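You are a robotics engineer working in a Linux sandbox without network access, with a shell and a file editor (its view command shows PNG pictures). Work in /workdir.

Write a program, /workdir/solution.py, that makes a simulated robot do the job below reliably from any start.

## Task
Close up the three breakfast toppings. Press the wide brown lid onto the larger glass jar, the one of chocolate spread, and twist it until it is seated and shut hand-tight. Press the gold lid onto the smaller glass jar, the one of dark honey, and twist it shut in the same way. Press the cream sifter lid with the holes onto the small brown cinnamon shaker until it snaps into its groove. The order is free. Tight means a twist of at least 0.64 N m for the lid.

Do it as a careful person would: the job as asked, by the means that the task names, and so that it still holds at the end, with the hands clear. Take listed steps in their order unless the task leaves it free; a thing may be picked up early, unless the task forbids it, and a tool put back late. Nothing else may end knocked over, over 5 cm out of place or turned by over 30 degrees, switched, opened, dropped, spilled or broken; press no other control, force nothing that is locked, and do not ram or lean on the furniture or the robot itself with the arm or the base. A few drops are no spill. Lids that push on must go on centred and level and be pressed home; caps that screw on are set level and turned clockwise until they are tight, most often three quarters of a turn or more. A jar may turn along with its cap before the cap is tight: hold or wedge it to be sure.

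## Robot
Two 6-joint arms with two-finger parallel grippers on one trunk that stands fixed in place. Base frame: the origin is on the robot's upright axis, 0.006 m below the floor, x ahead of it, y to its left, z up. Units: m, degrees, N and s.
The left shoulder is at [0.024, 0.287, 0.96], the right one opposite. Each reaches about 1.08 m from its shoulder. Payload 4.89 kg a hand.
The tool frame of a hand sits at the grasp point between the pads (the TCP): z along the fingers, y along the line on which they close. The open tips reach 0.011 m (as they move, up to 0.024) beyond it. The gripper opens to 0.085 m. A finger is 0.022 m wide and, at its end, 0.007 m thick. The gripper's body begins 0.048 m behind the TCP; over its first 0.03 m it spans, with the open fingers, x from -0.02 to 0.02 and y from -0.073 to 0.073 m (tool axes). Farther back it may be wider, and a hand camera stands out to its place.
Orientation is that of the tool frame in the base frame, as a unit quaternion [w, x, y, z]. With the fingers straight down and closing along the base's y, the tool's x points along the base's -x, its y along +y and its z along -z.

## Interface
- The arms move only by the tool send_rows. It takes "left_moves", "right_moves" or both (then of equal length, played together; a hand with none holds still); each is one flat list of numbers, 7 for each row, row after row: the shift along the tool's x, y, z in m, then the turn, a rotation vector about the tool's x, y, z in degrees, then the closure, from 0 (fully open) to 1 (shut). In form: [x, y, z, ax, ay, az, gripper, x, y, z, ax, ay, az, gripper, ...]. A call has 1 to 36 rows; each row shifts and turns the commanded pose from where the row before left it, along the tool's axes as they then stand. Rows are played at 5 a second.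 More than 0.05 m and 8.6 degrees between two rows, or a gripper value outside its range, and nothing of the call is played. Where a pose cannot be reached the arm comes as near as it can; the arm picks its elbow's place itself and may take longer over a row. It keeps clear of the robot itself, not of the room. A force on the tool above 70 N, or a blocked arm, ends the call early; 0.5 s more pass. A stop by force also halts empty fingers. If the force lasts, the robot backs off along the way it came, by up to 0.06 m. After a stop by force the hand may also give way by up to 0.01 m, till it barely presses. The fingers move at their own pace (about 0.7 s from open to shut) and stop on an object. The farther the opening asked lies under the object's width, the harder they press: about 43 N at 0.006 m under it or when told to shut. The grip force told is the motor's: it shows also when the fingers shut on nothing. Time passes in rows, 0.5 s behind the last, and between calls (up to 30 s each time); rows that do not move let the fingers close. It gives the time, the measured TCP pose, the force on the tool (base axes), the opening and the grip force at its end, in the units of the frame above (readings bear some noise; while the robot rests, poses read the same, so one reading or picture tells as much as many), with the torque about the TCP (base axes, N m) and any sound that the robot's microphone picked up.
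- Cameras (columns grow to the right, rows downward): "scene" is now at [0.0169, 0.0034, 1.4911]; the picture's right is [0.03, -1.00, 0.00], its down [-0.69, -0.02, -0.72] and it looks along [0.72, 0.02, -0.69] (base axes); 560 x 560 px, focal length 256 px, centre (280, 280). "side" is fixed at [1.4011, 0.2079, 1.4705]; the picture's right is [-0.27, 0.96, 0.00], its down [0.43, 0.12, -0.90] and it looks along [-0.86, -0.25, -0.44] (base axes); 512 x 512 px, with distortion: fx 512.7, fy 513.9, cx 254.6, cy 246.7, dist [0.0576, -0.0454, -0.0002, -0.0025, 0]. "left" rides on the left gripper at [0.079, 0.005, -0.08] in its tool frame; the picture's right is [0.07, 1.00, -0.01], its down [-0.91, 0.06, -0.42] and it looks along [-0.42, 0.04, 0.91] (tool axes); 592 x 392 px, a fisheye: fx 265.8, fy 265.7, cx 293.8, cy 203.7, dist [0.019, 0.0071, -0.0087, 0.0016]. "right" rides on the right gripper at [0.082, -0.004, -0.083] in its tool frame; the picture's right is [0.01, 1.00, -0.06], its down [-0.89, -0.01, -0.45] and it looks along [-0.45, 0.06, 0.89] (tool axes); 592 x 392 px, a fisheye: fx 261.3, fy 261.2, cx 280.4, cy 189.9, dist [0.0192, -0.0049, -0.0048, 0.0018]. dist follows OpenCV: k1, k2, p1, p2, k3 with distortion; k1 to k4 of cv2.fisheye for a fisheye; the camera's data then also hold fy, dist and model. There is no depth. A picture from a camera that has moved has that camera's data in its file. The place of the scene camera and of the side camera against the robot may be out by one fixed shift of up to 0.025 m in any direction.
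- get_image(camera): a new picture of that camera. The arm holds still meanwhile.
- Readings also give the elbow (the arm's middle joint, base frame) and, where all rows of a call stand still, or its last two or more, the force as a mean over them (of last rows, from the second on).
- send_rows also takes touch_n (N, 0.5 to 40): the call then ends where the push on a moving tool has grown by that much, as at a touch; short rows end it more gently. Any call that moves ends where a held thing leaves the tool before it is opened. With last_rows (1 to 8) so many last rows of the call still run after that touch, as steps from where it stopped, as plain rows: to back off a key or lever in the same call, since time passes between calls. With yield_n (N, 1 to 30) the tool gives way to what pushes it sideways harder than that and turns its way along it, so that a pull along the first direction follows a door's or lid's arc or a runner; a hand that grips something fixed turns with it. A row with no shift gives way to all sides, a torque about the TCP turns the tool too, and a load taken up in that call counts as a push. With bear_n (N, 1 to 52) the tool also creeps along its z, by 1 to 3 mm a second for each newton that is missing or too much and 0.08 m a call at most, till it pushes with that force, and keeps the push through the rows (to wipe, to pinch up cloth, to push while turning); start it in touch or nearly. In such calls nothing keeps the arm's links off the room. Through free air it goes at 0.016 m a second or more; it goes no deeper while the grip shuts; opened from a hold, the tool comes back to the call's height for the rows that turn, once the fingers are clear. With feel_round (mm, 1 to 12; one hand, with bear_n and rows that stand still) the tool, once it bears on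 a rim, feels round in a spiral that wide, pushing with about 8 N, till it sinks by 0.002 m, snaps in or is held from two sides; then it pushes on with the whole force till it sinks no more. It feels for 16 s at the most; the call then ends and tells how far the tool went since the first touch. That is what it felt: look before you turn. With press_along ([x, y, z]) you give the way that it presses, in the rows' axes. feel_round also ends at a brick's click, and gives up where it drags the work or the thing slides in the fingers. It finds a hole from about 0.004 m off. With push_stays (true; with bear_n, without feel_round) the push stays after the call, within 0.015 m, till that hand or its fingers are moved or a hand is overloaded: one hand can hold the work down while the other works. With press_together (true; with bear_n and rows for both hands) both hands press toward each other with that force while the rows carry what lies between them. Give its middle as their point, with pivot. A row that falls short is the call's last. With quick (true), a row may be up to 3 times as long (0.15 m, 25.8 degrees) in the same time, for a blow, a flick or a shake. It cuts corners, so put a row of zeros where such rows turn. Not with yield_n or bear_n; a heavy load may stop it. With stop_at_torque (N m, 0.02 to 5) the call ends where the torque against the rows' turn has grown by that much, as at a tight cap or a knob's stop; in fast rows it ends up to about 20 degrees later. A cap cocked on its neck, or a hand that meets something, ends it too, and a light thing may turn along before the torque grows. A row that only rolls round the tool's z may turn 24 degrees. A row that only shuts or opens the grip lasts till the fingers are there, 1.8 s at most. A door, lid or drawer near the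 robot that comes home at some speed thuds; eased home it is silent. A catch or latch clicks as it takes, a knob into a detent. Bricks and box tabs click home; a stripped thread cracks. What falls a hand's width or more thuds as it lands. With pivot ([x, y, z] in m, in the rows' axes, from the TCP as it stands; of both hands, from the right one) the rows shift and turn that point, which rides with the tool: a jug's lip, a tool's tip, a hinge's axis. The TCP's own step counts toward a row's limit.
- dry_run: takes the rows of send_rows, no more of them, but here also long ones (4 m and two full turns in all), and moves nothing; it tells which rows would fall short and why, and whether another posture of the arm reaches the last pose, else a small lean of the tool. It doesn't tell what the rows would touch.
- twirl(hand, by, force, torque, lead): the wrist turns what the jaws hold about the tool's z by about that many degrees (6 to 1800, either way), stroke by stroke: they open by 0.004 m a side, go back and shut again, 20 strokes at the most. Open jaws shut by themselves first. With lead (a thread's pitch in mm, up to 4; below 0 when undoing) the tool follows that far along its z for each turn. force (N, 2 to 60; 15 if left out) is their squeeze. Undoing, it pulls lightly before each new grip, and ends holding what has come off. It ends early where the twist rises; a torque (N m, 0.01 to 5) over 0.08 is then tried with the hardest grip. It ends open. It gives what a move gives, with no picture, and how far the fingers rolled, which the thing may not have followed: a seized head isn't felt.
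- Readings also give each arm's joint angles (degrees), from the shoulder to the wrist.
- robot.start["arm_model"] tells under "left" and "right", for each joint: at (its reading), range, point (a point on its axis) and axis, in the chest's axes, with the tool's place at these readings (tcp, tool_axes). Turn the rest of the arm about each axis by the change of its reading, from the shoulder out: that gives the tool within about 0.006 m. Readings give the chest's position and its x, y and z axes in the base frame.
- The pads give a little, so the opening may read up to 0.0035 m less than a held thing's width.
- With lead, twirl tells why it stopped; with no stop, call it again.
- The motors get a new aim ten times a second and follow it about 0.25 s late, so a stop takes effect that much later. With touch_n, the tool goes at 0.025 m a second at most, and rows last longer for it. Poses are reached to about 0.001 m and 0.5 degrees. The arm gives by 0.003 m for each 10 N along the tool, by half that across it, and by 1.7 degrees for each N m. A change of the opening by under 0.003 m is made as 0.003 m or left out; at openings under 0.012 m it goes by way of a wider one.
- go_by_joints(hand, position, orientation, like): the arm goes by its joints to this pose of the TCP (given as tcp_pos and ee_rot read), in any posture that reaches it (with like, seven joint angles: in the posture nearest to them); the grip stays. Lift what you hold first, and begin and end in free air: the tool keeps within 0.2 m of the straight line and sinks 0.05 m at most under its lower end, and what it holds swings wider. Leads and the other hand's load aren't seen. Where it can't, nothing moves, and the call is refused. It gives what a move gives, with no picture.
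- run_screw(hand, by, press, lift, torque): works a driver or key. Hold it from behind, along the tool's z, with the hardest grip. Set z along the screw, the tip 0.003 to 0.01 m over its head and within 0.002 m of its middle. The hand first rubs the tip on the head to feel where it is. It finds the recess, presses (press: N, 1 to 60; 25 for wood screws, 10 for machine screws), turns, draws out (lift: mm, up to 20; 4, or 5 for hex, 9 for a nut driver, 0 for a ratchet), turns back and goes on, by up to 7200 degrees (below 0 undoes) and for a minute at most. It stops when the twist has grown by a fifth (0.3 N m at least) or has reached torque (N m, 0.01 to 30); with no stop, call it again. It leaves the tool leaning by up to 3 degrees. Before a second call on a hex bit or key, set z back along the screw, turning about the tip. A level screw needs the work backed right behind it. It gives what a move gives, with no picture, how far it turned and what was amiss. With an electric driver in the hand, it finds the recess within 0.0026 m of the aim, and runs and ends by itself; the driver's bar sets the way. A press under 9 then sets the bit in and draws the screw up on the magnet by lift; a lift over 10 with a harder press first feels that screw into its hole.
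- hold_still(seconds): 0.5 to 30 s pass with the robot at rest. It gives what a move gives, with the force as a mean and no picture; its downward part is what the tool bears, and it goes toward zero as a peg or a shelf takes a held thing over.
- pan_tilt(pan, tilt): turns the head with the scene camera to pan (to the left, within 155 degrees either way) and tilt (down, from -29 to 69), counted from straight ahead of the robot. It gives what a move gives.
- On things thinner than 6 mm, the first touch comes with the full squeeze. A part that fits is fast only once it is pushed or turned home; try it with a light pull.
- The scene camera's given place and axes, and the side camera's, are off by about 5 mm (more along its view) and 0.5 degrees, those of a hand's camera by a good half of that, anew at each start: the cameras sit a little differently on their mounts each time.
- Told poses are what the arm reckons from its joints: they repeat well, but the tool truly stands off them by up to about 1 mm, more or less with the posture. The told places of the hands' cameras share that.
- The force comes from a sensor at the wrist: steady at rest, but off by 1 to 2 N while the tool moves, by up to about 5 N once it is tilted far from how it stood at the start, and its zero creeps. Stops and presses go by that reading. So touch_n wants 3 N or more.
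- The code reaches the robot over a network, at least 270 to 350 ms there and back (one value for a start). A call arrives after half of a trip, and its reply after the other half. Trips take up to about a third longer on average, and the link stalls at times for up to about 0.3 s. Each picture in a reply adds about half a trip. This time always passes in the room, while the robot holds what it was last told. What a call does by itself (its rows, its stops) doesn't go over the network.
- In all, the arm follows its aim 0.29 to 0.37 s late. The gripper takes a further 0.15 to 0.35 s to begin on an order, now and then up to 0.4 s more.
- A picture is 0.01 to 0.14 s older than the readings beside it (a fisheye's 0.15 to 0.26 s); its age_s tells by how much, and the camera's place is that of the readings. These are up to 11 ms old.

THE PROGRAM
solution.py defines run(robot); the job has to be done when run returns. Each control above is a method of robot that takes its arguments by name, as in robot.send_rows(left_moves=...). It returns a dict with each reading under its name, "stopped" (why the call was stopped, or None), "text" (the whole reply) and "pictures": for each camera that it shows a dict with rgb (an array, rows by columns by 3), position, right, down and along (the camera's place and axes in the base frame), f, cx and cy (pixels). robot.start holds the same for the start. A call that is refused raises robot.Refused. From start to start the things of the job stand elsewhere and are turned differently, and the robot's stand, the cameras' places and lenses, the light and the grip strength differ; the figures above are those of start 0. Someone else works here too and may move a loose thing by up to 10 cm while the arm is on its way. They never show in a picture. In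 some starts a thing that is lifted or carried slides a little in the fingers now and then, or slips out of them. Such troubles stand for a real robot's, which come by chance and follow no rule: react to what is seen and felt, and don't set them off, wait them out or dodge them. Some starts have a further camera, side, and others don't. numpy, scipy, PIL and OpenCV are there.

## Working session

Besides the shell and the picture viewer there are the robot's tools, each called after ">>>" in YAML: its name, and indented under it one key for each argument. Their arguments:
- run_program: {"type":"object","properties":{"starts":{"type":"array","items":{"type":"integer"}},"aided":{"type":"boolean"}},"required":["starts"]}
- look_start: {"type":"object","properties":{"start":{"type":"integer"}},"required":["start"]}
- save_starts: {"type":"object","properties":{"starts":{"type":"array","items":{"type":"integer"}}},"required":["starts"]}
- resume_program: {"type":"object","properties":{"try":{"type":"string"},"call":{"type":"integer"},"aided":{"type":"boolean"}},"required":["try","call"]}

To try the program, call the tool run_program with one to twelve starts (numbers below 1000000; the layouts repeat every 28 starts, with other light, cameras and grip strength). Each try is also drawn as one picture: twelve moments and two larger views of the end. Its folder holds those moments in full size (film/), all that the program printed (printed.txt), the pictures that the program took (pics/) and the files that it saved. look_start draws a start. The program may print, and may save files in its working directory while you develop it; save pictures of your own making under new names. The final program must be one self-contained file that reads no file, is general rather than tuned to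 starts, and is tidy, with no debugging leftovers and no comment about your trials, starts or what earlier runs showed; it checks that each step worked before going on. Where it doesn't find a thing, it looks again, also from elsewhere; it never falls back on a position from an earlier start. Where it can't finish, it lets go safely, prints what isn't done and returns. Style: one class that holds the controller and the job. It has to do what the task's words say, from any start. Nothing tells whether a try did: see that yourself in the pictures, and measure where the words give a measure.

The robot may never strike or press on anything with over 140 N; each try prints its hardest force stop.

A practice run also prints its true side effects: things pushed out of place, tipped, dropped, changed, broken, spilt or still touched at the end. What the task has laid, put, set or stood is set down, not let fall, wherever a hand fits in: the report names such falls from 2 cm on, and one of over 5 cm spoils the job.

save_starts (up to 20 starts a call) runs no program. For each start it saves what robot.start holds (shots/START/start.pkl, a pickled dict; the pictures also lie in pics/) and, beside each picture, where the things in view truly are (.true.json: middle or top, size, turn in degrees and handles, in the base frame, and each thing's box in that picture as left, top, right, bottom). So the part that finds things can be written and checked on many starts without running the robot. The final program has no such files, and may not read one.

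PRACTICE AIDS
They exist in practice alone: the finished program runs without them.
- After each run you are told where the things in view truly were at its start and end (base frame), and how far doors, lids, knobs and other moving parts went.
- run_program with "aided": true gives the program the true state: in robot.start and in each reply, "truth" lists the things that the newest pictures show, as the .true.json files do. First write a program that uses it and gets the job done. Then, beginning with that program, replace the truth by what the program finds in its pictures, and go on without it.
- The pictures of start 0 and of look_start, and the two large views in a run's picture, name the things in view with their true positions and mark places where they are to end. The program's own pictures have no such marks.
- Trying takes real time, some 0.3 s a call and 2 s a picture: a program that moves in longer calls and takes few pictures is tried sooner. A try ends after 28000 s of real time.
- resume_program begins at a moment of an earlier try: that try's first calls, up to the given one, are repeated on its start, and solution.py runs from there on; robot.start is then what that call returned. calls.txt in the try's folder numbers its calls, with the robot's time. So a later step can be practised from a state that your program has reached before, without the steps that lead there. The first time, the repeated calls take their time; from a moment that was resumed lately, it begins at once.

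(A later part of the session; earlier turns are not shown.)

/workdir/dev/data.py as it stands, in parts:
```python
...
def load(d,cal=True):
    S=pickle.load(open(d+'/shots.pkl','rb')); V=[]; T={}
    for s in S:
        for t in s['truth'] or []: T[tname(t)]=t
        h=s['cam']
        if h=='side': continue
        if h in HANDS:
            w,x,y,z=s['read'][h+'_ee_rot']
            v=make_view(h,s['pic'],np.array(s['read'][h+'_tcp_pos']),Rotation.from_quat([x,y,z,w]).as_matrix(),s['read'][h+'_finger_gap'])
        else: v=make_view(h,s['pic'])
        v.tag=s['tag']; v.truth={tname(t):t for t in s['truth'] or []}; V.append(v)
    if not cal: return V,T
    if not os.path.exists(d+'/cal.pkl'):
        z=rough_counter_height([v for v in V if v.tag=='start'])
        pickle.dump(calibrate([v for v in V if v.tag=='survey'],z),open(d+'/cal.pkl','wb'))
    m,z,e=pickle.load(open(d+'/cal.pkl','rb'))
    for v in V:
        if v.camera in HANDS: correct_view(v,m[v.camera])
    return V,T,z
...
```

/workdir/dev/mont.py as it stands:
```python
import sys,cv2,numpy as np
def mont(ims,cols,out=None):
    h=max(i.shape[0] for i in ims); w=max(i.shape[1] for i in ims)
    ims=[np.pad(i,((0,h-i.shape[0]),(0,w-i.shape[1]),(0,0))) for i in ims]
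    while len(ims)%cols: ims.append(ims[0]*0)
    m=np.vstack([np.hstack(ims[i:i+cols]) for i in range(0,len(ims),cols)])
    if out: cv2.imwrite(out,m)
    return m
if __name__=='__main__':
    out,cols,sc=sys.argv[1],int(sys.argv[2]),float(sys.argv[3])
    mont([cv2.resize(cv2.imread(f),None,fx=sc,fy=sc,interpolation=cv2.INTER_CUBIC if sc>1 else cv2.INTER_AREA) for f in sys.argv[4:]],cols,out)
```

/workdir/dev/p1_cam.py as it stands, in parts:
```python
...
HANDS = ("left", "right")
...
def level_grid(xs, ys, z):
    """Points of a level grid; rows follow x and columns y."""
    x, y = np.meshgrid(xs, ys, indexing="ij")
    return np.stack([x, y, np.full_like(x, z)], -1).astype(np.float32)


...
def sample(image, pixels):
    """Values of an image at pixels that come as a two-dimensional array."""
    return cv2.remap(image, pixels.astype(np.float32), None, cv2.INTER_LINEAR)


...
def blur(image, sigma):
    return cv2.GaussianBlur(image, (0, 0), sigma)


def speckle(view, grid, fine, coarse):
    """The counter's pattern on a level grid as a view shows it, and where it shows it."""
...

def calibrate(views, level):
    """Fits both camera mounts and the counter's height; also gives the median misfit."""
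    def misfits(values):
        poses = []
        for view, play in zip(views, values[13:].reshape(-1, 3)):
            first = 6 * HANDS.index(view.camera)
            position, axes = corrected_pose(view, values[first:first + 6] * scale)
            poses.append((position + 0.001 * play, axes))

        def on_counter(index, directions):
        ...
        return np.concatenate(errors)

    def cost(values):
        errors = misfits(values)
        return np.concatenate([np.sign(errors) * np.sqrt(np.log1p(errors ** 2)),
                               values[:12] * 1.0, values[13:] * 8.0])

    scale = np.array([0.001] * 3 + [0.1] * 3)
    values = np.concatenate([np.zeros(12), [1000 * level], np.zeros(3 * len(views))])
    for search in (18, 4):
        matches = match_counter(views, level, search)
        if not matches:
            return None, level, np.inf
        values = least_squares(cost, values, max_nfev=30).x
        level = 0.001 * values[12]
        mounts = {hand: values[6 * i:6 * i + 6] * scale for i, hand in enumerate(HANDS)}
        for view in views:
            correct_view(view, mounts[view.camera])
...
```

View /workdir/out/a.png

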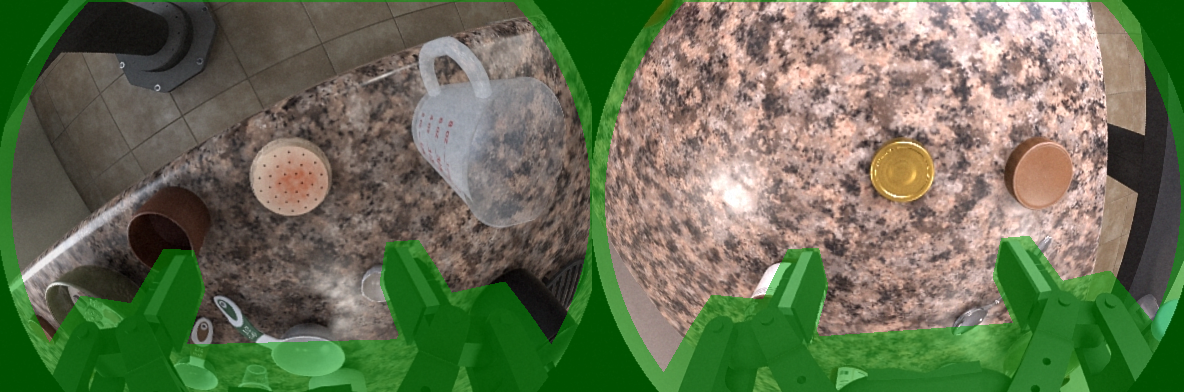

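>>> run_program:
  starts: [29,30,34,35,36,37,39,46]
  aided: true

```text
start 29: the program ran to its end; ended at 63 s after 38 calls; force stops 0; side effects: none; picture: runs/007_start29/film.png
truly, at the start (base frame, m): cinnamon shaker middle [0.504, 0.122, 0.937], turned -103.0 degrees; choc spread jar middle [0.705, -0.267, 0.969], turned -171.0 degrees; honey jar middle [0.815, -0.19, 0.962], turned 74.0 degrees; sifter lid middle [0.567, 0.208, 0.922], turned -4.0 degrees; lid middle [0.597, -0.287, 0.924], turned -1.0 degrees; breakfast bowl middle [0.571, -0.063, 0.948], turned 21.0 degrees; spoon middle [0.564, -0.19, 0.922], turned -12.0 degrees; small plastic cup middle [0.709, 0.089, 0.932], turned -3.0 degrees; lid middle [0.678, -0.373, 0.921], turned -9.0 degrees; quarter-cup measure middle [0.684, 0.037, 0.926], turned 137.0 degrees; eggshell middle [0.651, 0.298, 0.927], turned -2.0 degrees; half-cup measure middle [0.699, 0.204, 0.93], turned -138.0 degrees; glass measuring jug middle [0.604, 0.402, 0.961], turned -51.0 degrees; eggshell middle [0.688, 0.321, 0.936], turned -4.0 degrees; blue-rimmed ramekin middle [0.814, 0.12, 0.945], turned 16.0 degrees
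truly, at the end (base frame, m): cinnamon shaker middle [0.504, 0.122, 0.937], turned -103.0 degrees; choc spread jar middle [0.705, -0.267, 0.969], turned -171.0 degrees; honey jar middle [0.815, -0.19, 0.962], turned 74.0 degrees; lid middle [0.597, -0.287, 0.924], turned -1.0 degrees; spoon middle [0.564, -0.19, 0.922], turned -12.0 degrees; lid middle [0.678, -0.373, 0.921], turned -9.0 degrees; breakfast bowl middle [0.571, -0.063, 0.948], turned 21.0 degrees; glass measuring jug middle [0.604, 0.402, 0.961], turned -51.0 degrees; pantry cupboard drawer middle [0.684, -0.112, 0.782], slid to 0.0 (shut 0.0, open 0.445); quarter-cup measure middle [0.684, 0.037, 0.926], turned 137.0 degrees; sifter lid middle [0.567, 0.208, 0.922], turned -4.0 degrees; eggshell middle [0.651, 0.298, 0.927], turned -2.0 degrees; eggshell middle [0.688, 0.321, 0.936], turned -4.0 degrees; apple middle [0.779, -0.635, 0.945], turned 66.0 degrees; small plastic cup middle [0.709, 0.089, 0.932], turned -3.0 degrees; canister lid middle [0.818, 0.411, 1.049], turned 5.0 degrees
truly, parts that move: pantry cupboard drawer slides from 0 (shut) to 445 (open) mm: 0 at the start, 0 to 0 on the way, 0 at the end; top utensil unit drawer slides from 0 (shut) to 445 (open) mm: 0 at the start, 0 to 0 on the way, 0 at the end

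start 30: the program ran to its end; ended at 62 s after 38 calls; force stops 0; side effects: none; picture: runs/007_start30/film.png
truly, at the start (base frame, m): cinnamon shaker middle [0.475, 0.25, 0.933], turned 22.0 degrees; choc spread jar middle [0.742, -0.114, 0.965], turned -59.0 degrees; honey jar middle [0.851, -0.046, 0.958], turned -9.0 degrees; lid middle [0.633, -0.25, 0.92], turned 2.0 degrees; spoon middle [0.583, -0.085, 0.918], turned -1.0 degrees; breakfast bowl middle [0.521, 0.058, 0.943], turned 33.0 degrees; lid middle [0.781, -0.204, 0.917], turned 4.0 degrees
truly, at the end (base frame, m): cinnamon shaker middle [0.475, 0.25, 0.933], turned 22.0 degrees; choc spread jar middle [0.742, -0.114, 0.965], turned -59.0 degrees; honey jar middle [0.851, -0.046, 0.958], turned -9.0 degrees; lid middle [0.633, -0.25, 0.92], turned 2.0 degrees; lid middle [0.781, -0.204, 0.917], turned 4.0 degrees; spoon middle [0.583, -0.085, 0.918], turned -1.0 degrees; glass measuring jug middle [0.48, 0.477, 0.957], turned -47.0 degrees; sifter lid middle [0.575, 0.321, 0.917], turned 1.0 degrees; eggshell middle [0.613, 0.398, 0.923], turned -30.0 degrees; breakfast bowl middle [0.521, 0.058, 0.943], turned 33.0 degrees; eggshell middle [0.654, 0.433, 0.932], turned 3.0 degrees; canister lid middle [0.727, 0.535, 1.044], turned -18.0 degrees; apple middle [0.912, -0.467, 0.943], turned 25.0 degrees; pantry cupboard drawer middle [0.706, 0.004, 0.777], slid to 0.0 (shut 0.0, open 0.445); half-cup measure middle [0.663, 0.303, 0.926], turned -114.0 degrees; quarter-cup measure middle [0.692, 0.143, 0.921], turned 135.0 degrees
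truly, parts that move: pantry cupboard drawer slides from 0 (shut) to 445 (open) mm: 0 at the start, 0 to 0 on the way, 0 at the end; top utensil unit drawer slides from 0 (shut) to 445 (open) mm: 0 at the start, 0 to 0 on the way, 0 at the end

start 34: the program ran to its end; ended at 63 s after 38 calls; force stops 0; side effects: none; picture: runs/007_start34/film.png
truly, at the start (base frame, m): cinnamon shaker middle [0.532, 0.163, 0.932], turned -18.0 degrees; choc spread jar middle [0.883, -0.107, 0.963], turned 168.0 degrees; honey jar middle [0.887, 0.072, 0.956], turned -56.0 degrees; lid middle [0.563, -0.254, 0.918], turned -5.0 degrees; spoon middle [0.541, -0.136, 0.916], turned 46.0 degrees; glass measuring jug middle [0.517, 0.382, 0.956], turned 23.0 degrees; breakfast bowl middle [0.518, 0.012, 0.942], turned -31.0 degrees; sifter lid middle [0.609, 0.288, 0.916], turned 1.0 degrees
truly, at the end (base frame, m): cinnamon shaker middle [0.532, 0.163, 0.932], turned -18.0 degrees; choc spread jar middle [0.883, -0.107, 0.963], turned 168.0 degrees; honey jar middle [0.887, 0.072, 0.956], turned -56.0 degrees; lid middle [0.563, -0.254, 0.918], turned -5.0 degrees; spoon middle [0.541, -0.136, 0.916], turned 46.0 degrees; lid middle [0.773, -0.359, 0.915], turned -1.0 degrees; glass measuring jug middle [0.517, 0.382, 0.956], turned 23.0 degrees; breakfast bowl middle [0.518, 0.012, 0.942], turned -31.0 degrees; quarter-cup measure middle [0.667, 0.03, 0.92], turned 122.0 degrees; pantry cupboard drawer middle [0.706, -0.078, 0.776], slid to 0.0 (shut 0.0, open 0.445); sifter lid middle [0.609, 0.288, 0.916], turned 1.0 degrees; canister lid middle [0.74, 0.501, 1.043], turned -50.0 degrees; eggshell middle [0.696, 0.355, 0.93], turned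 -3.0 degrees; oats canister middle [0.74, 0.501, 0.967], turned -50.0 degrees; eggshell middle [0.738, 0.34, 0.921], turned -26.0 degrees; small plastic cup middle [0.75, 0.123, 0.927], turned -45.0 degrees
truly, parts that move: pantry cupboard drawer slides from 0 (shut) to 445 (open) mm: 0 at the start, 0 to 0 on the way, 0 at the end; top utensil unit drawer slides from 0 (shut) to 445 (open) mm: 0 at the start, 0 to 0 on the way, 0 at the end

start 35: the program ran to its end; ended at 64 s after 38 calls; force stops 0; side effects: none; picture: runs/007_start35/film.png
truly, at the start (base frame, m): cinnamon shaker middle [0.458, 0.211, 0.937], turned -115.0 degrees; choc spread jar middle [0.706, -0.104, 0.969], turned 23.0 degrees; honey jar middle [0.783, 0.161, 0.962], turned 4.0 degrees; sifter lid middle [0.473, 0.308, 0.921], turned 2.0 degrees; breakfast bowl middle [0.462, 0.026, 0.947], turned 10.0 degrees; quarter-cup measure middle [0.582, 0.144, 0.925], turned 141.0 degrees; eggshell middle [0.564, 0.324, 0.927], turned -24.0 degrees; glass measuring jug middle [0.461, 0.447, 0.961], turned -18.0 degrees; half-cup measure middle [0.636, 0.274, 0.93], turned -159.0 degrees; spoon middle [0.541, -0.124, 0.922], turned 54.0 degrees; small plastic cup middle [0.697, 0.192, 0.932], turned 53.0 degrees; eggshell middle [0.599, 0.414, 0.935], turned 3.0 degrees; lid middle [0.601, -0.264, 0.924], turned 5.0 degrees
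truly, at the end (base frame, m): cinnamon shaker middle [0.458, 0.211, 0.937], turned -115.0 degrees; choc spread jar middle [0.706, -0.104, 0.969], turned 23.0 degrees; honey jar middle [0.783, 0.161, 0.962], turned 4.0 degrees; lid middle [0.601, -0.264, 0.924], turned 5.0 degrees; lid middle [0.708, -0.263, 0.921], turned 0.0 degrees; spoon middle [0.541, -0.124, 0.922], turned 54.0 degrees; glass measuring jug middle [0.461, 0.447, 0.961], turned -18.0 degrees; canister lid middle [0.64, 0.557, 1.048], turned 61.0 degrees; sifter lid middle [0.473, 0.308, 0.921], turned 2.0 degrees; eggshell middle [0.599, 0.414, 0.935], turned 3.0 degrees; eggshell middle [0.564, 0.324, 0.927], turned -24.0 degrees; breakfast bowl middle [0.462, 0.026, 0.947], turned 10.0 degrees; oats canister middle [0.64, 0.557, 0.973], turned 61.0 degrees; pantry cupboard drawer middle [0.657, -0.015, 0.781], slid to 0.0 (shut 0.0, open 0.445); half-cup measure middle [0.636, 0.274, 0.93], turned -159.0 degrees; apple middle [0.887, -0.523, 0.944], turned 25.0 degrees
truly, parts that move: pantry cupboard drawer slides from 0 (shut) to 445 (open) mm: 0 at the start, 0 to 0 on the way, 0 at the end; top utensil unit drawer slides from 0 (shut) to 445 (open) mm: 0 at the start, 0 to 0 on the way, 0 at the end

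start 36: the program ran to its end; ended at 61 s after 38 calls; force stops 0; side effects: none; picture: runs/007_start36/film.png
truly, at the start (base frame, m): cinnamon shaker middle [0.44, 0.248, 0.932], turned -76.0 degrees; choc spread jar middle [0.8, -0.035, 0.964], turned 104.0 degrees; honey jar middle [0.755, 0.085, 0.957], turned 102.0 degrees; half-cup measure middle [0.552, 0.311, 0.925], turned -130.0 degrees; sifter lid middle [0.413, 0.369, 0.916], turned 10.0 degrees; glass measuring jug middle [0.385, 0.478, 0.956], turned 9.0 degrees; eggshell middle [0.54, 0.441, 0.922], turned -24.0 degrees; breakfast bowl middle [0.473, 0.112, 0.942], turned 25.0 degrees; small plastic cup middle [0.665, 0.262, 0.927], turned 30.0 degrees; eggshell middle [0.575, 0.489, 0.929], turned 5.0 degrees; lid middle [0.519, -0.149, 0.919], turned 6.0 degrees; canister lid middle [0.611, 0.608, 1.043], turned 32.0 degrees; quarter-cup measure middle [0.64, 0.178, 0.92], turned 138.0 degrees; spoon middle [0.528, -0.028, 0.917], turned 37.0 degrees; oats canister middle [0.611, 0.608, 0.968], turned 32.0 degrees; blue-rimmed ramekin middle [0.773, 0.388, 0.94], turned 6.0 degrees
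truly, at the end (base frame, m): cinnamon shaker middle [0.44, 0.248, 0.932], turned -76.0 degrees; choc spread jar middle [0.8, -0.035, 0.964], turned 104.0 degrees; honey jar middle [0.755, 0.085, 0.957], turned 102.0 degrees; lid middle [0.519, -0.149, 0.919], turned 6.0 degrees; spoon middle [0.528, -0.028, 0.917], turned 37.0 degrees; glass measuring jug middle [0.385, 0.478, 0.956], turned 9.0 degrees; lid middle [0.756, -0.167, 0.916], turned 7.0 degrees; breakfast bowl middle [0.473, 0.112, 0.942], turned 25.0 degrees; sifter lid middle [0.413, 0.369, 0.916], turned 10.0 degrees; eggshell middle [0.54, 0.441, 0.922], turned -24.0 degrees; canister lid middle [0.611, 0.608, 1.043], turned 32.0 degrees; half-cup measure middle [0.552, 0.311, 0.925], turned -130.0 degrees; eggshell middle [0.575, 0.489, 0.929], turned 5.0 degrees; quarter-cup measure middle [0.64, 0.178, 0.92], turned 138.0 degrees; oats canister middle [0.611, 0.608, 0.968], turned 32.0 degrees; pantry cupboard drawer middle [0.647, 0.062, 0.776], slid to 0.0 (shut 0.0, open 0.445)
truly, parts that move: pantry cupboard drawer slides from 0 (shut) to 445 (open) mm: 0 at the start, 0 to 0 on the way, 0 at the end; top utensil unit drawer slides from 0 (shut) to 445 (open) mm: 0 at the start, 0 to 0 on the way, 0 at the end

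start 37: the program ran to its end; ended at 59 s after 38 calls; force stops 0; side effects: none; picture: runs/007_start37/film.png
truly, at the start (base frame, m): cinnamon shaker middle [0.49, 0.205, 0.924], turned 125.0 degrees; choc spread jar middle [0.825, -0.147, 0.956], turned 76.0 degrees; honey jar middle [0.933, -0.069, 0.949], turned 81.0 degrees; lid middle [0.685, -0.266, 0.911], turned 7.0 degrees; breakfast bowl middle [0.516, 0.043, 0.934], turned -38.0 degrees; spoon middle [0.617, -0.128, 0.909], turned 47.0 degrees; sifter lid middle [0.522, 0.335, 0.908], turned 4.0 degrees; eggshell middle [0.609, 0.357, 0.913], turned 26.0 degrees; glass measuring jug middle [0.541, 0.45, 0.948], turned 19.0 degrees; half-cup measure middle [0.678, 0.253, 0.917], turned -142.0 degrees; lid middle [0.81, -0.318, 0.908], turned -2.0 degrees; quarter-cup measure middle [0.694, 0.098, 0.912], turned 119.0 degrees
truly, at the end (base frame, m): cinnamon shaker middle [0.49, 0.205, 0.924], turned 125.0 degrees; choc spread jar middle [0.825, -0.147, 0.956], turned 76.0 degrees; honey jar middle [0.933, -0.069, 0.949], turned 81.0 degrees; lid middle [0.685, -0.266, 0.911], turned 7.0 degrees; lid middle [0.81, -0.318, 0.908], turned -2.0 degrees; spoon middle [0.617, -0.128, 0.909], turned 47.0 degrees; glass measuring jug middle [0.541, 0.45, 0.948], turned 19.0 degrees; sifter lid middle [0.522, 0.335, 0.908], turned 4.0 degrees; apple middle [0.872, -0.527, 0.931], turned -12.0 degrees; eggshell middle [0.609, 0.357, 0.913], turned 26.0 degrees; quarter-cup measure middle [0.694, 0.098, 0.912], turned 119.0 degrees; pantry cupboard drawer middle [0.713, -0.027, 0.768], slid to 0.0 (shut 0.0, open 0.445); breakfast bowl middle [0.516, 0.043, 0.934], turned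 -38.0 degrees; eggshell middle [0.678, 0.405, 0.922], turned 0.0 degrees; canister lid middle [0.74, 0.571, 1.035], turned -21.0 degrees; half-cup measure middle [0.678, 0.253, 0.917], turned -142.0 degrees
truly, parts that move: pantry cupboard drawer slides from 0 (shut) to 445 (open) mm: 0 at the start, 0 to 0 on the way, 0 at the end; top utensil unit drawer slides from 0 (shut) to 445 (open) mm: 0 at the start, 0 to 0 on the way, 0 at the end

start 39: the program ran to its end; ended at 60 s after 38 calls; force stops 0; side effects: none; picture: runs/007_start39/film.png
truly, at the start (base frame, m): cinnamon shaker middle [0.427, 0.257, 0.925], turned -12.0 degrees; choc spread jar middle [0.853, 0.052, 0.957], turned -172.0 degrees; honey jar middle [0.801, -0.054, 0.95], turned -103.0 degrees; sifter lid middle [0.482, 0.36, 0.91], turned 6.0 degrees; breakfast bowl middle [0.494, 0.11, 0.936], turned 25.0 degrees; half-cup measure middle [0.62, 0.347, 0.918], turned -138.0 degrees; small plastic cup middle [0.657, 0.255, 0.92], turned 7.0 degrees; eggshell middle [0.548, 0.44, 0.915], turned 41.0 degrees; glass measuring jug middle [0.452, 0.519, 0.949], turned -25.0 degrees; eggshell middle [0.595, 0.479, 0.924], turned 5.0 degrees; quarter-cup measure middle [0.676, 0.2, 0.914], turned -165.0 degrees; spoon middle [0.574, -0.064, 0.91], turned -23.0 degrees; canister lid middle [0.656, 0.588, 1.037], turned 47.0 degrees; lid middle [0.66, -0.195, 0.912], turned 11.0 degrees; blue-rimmed ramekin middle [0.782, 0.409, 0.933], turned 37.0 degrees; oats canister middle [0.656, 0.588, 0.961], turned 47.0 degrees
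truly, at the end (base frame, m): cinnamon shaker middle [0.427, 0.257, 0.925], turned -12.0 degrees; choc spread jar middle [0.853, 0.052, 0.957], turned -172.0 degrees; honey jar middle [0.801, -0.054, 0.95], turned -103.0 degrees; lid middle [0.66, -0.195, 0.912], turned 11.0 degrees; lid middle [0.775, -0.179, 0.909], turned 5.0 degrees; spoon middle [0.574, -0.064, 0.91], turned -23.0 degrees; glass measuring jug middle [0.452, 0.519, 0.949], turned -25.0 degrees; sifter lid middle [0.482, 0.36, 0.91], turned 6.0 degrees; eggshell middle [0.548, 0.44, 0.915], turned 41.0 degrees; eggshell middle [0.595, 0.479, 0.924], turned 5.0 degrees; canister lid middle [0.656, 0.588, 1.037], turned 47.0 degrees; half-cup measure middle [0.62, 0.347, 0.918], turned -138.0 degrees; breakfast bowl middle [0.494, 0.11, 0.936], turned 25.0 degrees; pantry cupboard drawer middle [0.668, 0.053, 0.77], slid to 0.0 (shut 0.0, open 0.445); apple middle [0.943, -0.415, 0.933], turned 68.0 degrees; oats canister middle [0.656, 0.588, 0.961], turned 47.0 degrees
truly, parts that move: pantry cupboard drawer slides from 0 (shut) to 445 (open) mm: 0 at the start, 0 to 0 on the way, 0 at the end; top utensil unit drawer slides from 0 (shut) to 445 (open) mm: 0 at the start, 0 to 0 on the way, 0 at the end

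start 46: the program ran to its end; ended at 61 s after 38 calls; force stops 0; side effects: none; picture: runs/007_start46/film.png
truly, at the start (base frame, m): cinnamon shaker middle [0.477, 0.122, 0.94], turned -114.0 degrees; choc spread jar middle [0.824, -0.179, 0.972], turned 138.0 degrees; honey jar middle [0.732, -0.316, 0.965], turned -10.0 degrees; lid middle [0.5, -0.298, 0.927], turned -6.0 degrees; breakfast bowl middle [0.483, -0.043, 0.95], turned -52.0 degrees; spoon middle [0.557, -0.194, 0.925], turned 6.0 degrees; sifter lid middle [0.585, 0.161, 0.924], turned -3.0 degrees; lid middle [0.623, -0.421, 0.924], turned -11.0 degrees
truly, at the end (base frame, m): cinnamon shaker middle [0.477, 0.122, 0.94], turned -114.0 degrees; choc spread jar middle [0.824, -0.179, 0.972], turned 138.0 degrees; honey jar middle [0.732, -0.316, 0.965], turned -10.0 degrees; lid middle [0.5, -0.298, 0.927], turned -6.0 degrees; spoon middle [0.557, -0.194, 0.925], turned 6.0 degrees; lid middle [0.623, -0.421, 0.924], turned -11.0 degrees; breakfast bowl middle [0.483, -0.043, 0.95], turned -52.0 degrees; glass measuring jug middle [0.553, 0.378, 0.964], turned 24.0 degrees; quarter-cup measure middle [0.672, -0.045, 0.928], turned 128.0 degrees; pantry cupboard drawer middle [0.655, -0.152, 0.784], slid to 0.0 (shut 0.0, open 0.445); eggshell middle [0.631, 0.24, 0.93], turned -13.0 degrees; canister lid middle [0.776, 0.354, 1.051], turned 25.0 degrees; eggshell middle [0.684, 0.28, 0.938], turned -8.0 degrees; sifter lid middle [0.585, 0.161, 0.924], turned -3.0 degrees; oats canister middle [0.776, 0.354, 0.976], turned 25.0 degrees
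truly, parts that move: top utensil unit drawer slides from 0 (shut) to 445 (open) mm: 0 at the start, 0 to 0 on the way, 0 at the end; pantry cupboard drawer slides from 0 (shut) to 445 (open) mm: 0 at the start, 0 to 0 on the way, 0 at the end
```

```bash
cd /workdir/dev; cat > p2_map.py <<'E'
from p1_cam import *  # dev


# ---------------------------------------------------------------- what stands on the counter

MAP_CELL = 0.005
MAP_X = np.arange(0.3, 1.1, MAP_CELL)
MAP_Y = np.arange(-0.65, 0.65, MAP_CELL)
MAP_TOP = 0.16


def bare_counter(views, level):
    """For each view, a mask of the pixels whose pattern on the counter another view confirms."""
    cell = 0.002
    xs, ys = np.arange(0.3, 1.25, cell), np.arange(-0.8, 0.8, cell)
    grid = level_grid(xs, ys, level)
    patterns = [speckle(view, grid, 0.9, 3.0) for view in views]
    powers = [blur(pattern ** 2, 2.5) for pattern, _ in patterns]
    votes = np.zeros((len(views),) + grid.shape[:2], np.float32)
    for i, j in itertools.combinations(range(len(views)), 2):
        if np.linalg.norm(views[i].position - views[j].position) > 0.08:
            likeness = 2 * blur(patterns[i][0] * patterns[j][0], 2.5) / (powers[i] + powers[j] + 4e-4)
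            agree = ((likeness > 0.72) & patterns[i][1] & patterns[j][1]).astype(np.uint8)
            agree = cv2.morphologyEx(agree, cv2.MORPH_OPEN, round_kernel(4))
            votes[i] += agree
            votes[j] += agree
    masks = [cv2.morphologyEx((vote > 0).astype(np.uint8), cv2.MORPH_CLOSE, round_kernel(2))
             for vote in votes]
    return masks, np.array([xs[0], ys[0]]), cell


def round_kernel(radius):
    return cv2.getStructuringElement(cv2.MORPH_ELLIPSE, (2 * radius + 1, 2 * radius + 1))


def height_map(views, level):
    """An upper bound of the things' heights: space is free where bare counter shows through it."""
    masks, corner, cell = bare_counter(views, level)
    places = level_grid(MAP_X, MAP_Y, 0.0)[..., :2]
    heights = np.zeros(places.shape[:2], np.float32)
    solid = np.ones(heights.shape, np.uint8)
    for height in np.arange(0.0, MAP_TOP, MAP_CELL):
        solid = cv2.dilate(solid, round_kernel(1))
        for view, mask in zip(views, masks):
            above = view.position[2] - level
            if above > height + 0.03:
                ends = view.position[:2] + (places - view.position[:2]) * above / (above - height)
                solid[sample(mask, ((ends - corner) / cell)[..., ::-1]) > 0] = 0
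        solid = cv2.morphologyEx(solid, cv2.MORPH_OPEN, round_kernel(1))
        heights[solid > 0] = height + MAP_CELL
    return heights
E
cat > t2.py <<'E'
from data import *
from p2_map import *
def show(H,T,k=3):
    im=cv2.applyColorMap((np.clip(H/0.16,0,1)*255).astype('u1'),cv2.COLORMAP_TURBO); im[H==0]=0
    im=cv2.resize(im,None,fx=k,fy=k,interpolation=cv2.INTER_NEAREST)
    for n,t in T.items():
        if 'drawer' in n: continue
        x,y,_=t['centre']; c=(int((y-MAP_Y[0])/MAP_CELL*k+k/2),int((x-MAP_X[0])/MAP_CELL*k+k/2))
        cv2.ellipse(im,c,(int(t['size'][0]/2/MAP_CELL*k),int(t['size'][1]/2/MAP_CELL*k)),90-t['yaw'],0,360,(255,255,255),1)
    return im[::-1,::-1].copy()
if __name__=='__main__':
    ims=[]
    for d in sorted(glob.glob('../runs/006_*')):
        V,T,z=load(d); t=time.time()
        H=height_map([v for v in V if v.tag in('survey','start') and v.camera in HANDS],z); print(time.time()-t)
        ims.append(show(H,T))
    mont(ims,2,'../out/a.png')
E
python3 t2.py
```

```text
1.0033252239227295Traceback (most recent call last):
  File "/workdir/dev/t2.py", line 16, in <module>
    ims.append(show(H,T))
               ~~~~^^^^^
  File "/workdir/dev/t2.py", line 9, in show
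    cv2.ellipse(im,c,(int(t['size'][0]/2/MAP_CELL*k),int(t['size'][1]/2/MAP_CELL*k)),90-t['yaw'],0,360,(255,255,255),1)
                          ~^^^^^^^^
KeyError: 'size'
```

View /workdir/out/a.png

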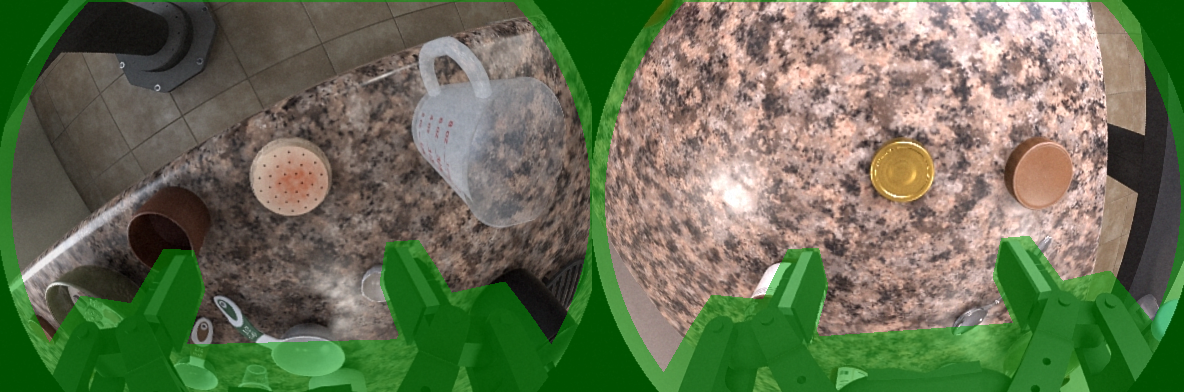

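```bash
cd /workdir/dev; sed -i "s/if 'drawer' in n: continue/if 'drawer' in n or 'size' not in t: continue/" t2.py; python3 - <<'E'
s=open('p1_cam.py').read()
s=s.replace('''def calibrate(views, level):
    """Fits both camera mounts and the counter's height; also gives the median misfit."""''','''def calibrate(views, level, touched=False):
    """Fits both camera mounts and the counter's height; also gives the median misfit."""''')
s=s.replace("values[:12] * 1.0, values[13:] * 8.0])","values[:12], [(values[12] - told) * 100.0 * touched], values[13:] * 8.0])")
s=s.replace("""    values = np.concatenate([np.zeros(12), [1000 * level], np.zeros(3 * len(views))])
    for search in (18, 4):""","""    told = 1000 * level
    values = np.concatenate([np.zeros(12), [told], np.zeros(3 * len(views))])
    for search in (5,) if touched else (18, 5):""")
open('p1_cam.py','w').write(s)
s=open('data.py').read()
s=s.replace("pickle.dump(calibrate([v for v in V if v.tag=='survey'],z),","calibrate([v for v in V if v.tag=='survey'],z)\n        zt=np.mean([T[n]['foot_top_z'][1]-h for n,h in (('choc',.11),('honey',.096),('shaker',.0463),('sifter',.015),('brown',.02),('gold',.014))]+[T['sifter']['centre'][2]-.0075]*3)\n        pickle.dump(calibrate([v for v in V if v.tag=='survey'],zt,True),")
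open('data.py','w').write(s)
E
rm -f ../runs/*/cal.pkl; python3 t2.py
```

```text
0.9490289688110352
0.9642515182495117
0.8929617404937744
0.8921496868133545
```

View /workdir/out/a.png

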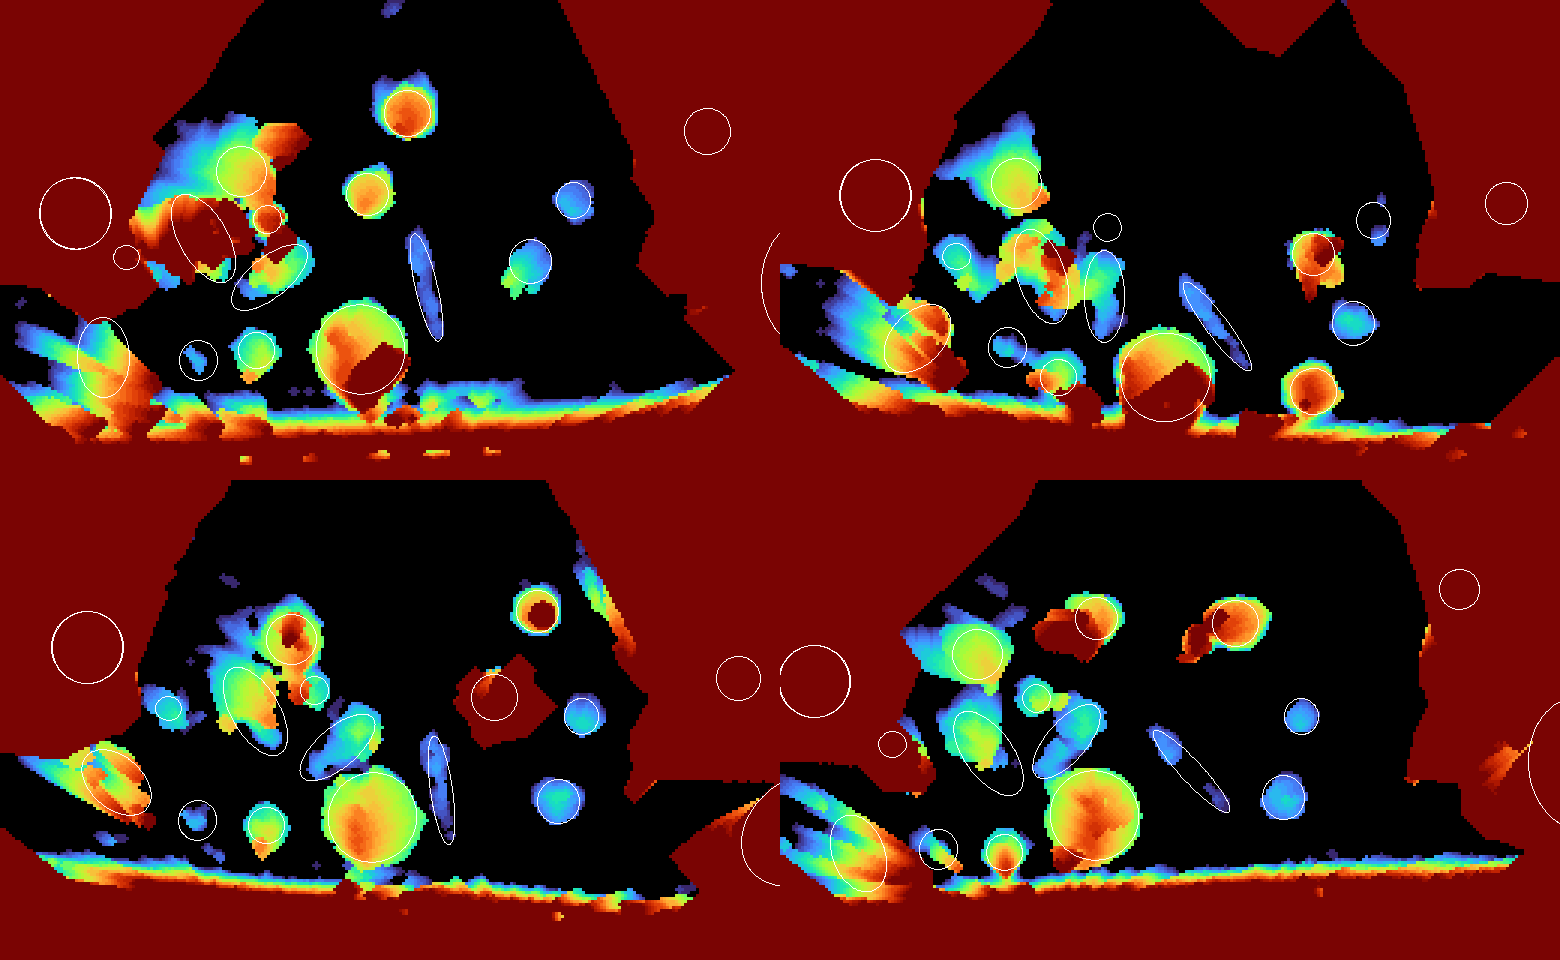

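```bash
cd /workdir/dev
python3 - <<'E'
s=open('p2_map.py').read()
a=s.index('def bare_counter'); b=s.index('def round_kernel')
s=s[:a]+'''def bare_counter(views, level):
    """For each view, the cells of the counter whose pattern another view confirms."""
    cell = 0.00125
    xs, ys = np.arange(0.3, 1.2, cell), np.arange(-0.7, 0.7, cell)
    grid = level_grid(xs, ys, level)
    patterns = [speckle(view, grid, 1.1, 2.2) for view in views]
    signs = [np.tanh(pattern / 0.015) for pattern, _ in patterns]
    powers = [blur(sign ** 2, 3.5) for sign in signs]
    masks = np.zeros((len(views),) + grid.shape[:2], np.uint8)
    for i, j in itertools.combinations(range(len(views)), 2):
        if np.linalg.norm((views[i].position - views[j].position)[:2]) > 0.1:
            likeness = 2 * blur(signs[i] * signs[j], 3.5) / (powers[i] + powers[j] + 0.2)
            agree = ((likeness > 0.55) & patterns[i][1] & patterns[j][1]).astype(np.uint8)
            masks[[i, j]] |= cv2.morphologyEx(agree, cv2.MORPH_OPEN, round_kernel(8))
    return masks, np.array([xs[0], ys[0]]), cell


'''+s[b:]
open('p2_map.py','w').write(s)
E
cat > t3.py <<'E'
from data import *
from p2_map import *
ims=[]
for d in sorted(glob.glob('../runs/00[67]_*')):
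    V,T,z=load(d); t=time.time()
    M,c,cell=bare_counter([v for v in V if v.tag in('survey','start') and v.camera in HANDS],z)
    n=M.sum(0); im=cv2.applyColorMap((np.clip(n/8,0,1)*255).astype('u1'),cv2.COLORMAP_VIRIDIS); im[n==0]=0
    for nme,t in T.items():
        if 'drawer' in nme or 'size' not in t: continue
        x,y,_=t['centre']; cv2.ellipse(im,(int((y-c[1])/cell),int((x-c[0])/cell)),(int(t['size'][0]/2/cell),int(t['size'][1]/2/cell)),90-t['yaw'],0,360,(0,0,255),2)
    ims.append(cv2.resize(im[:620,80:-80][::-1,::-1],None,fx=.55,fy=.55,interpolation=cv2.INTER_AREA))
mont(ims,3,'../out/a.png')
E
time python3 t3.py
```

```text
real	1m8.251s
user	1m20.890s
sys	0m0.384s
```

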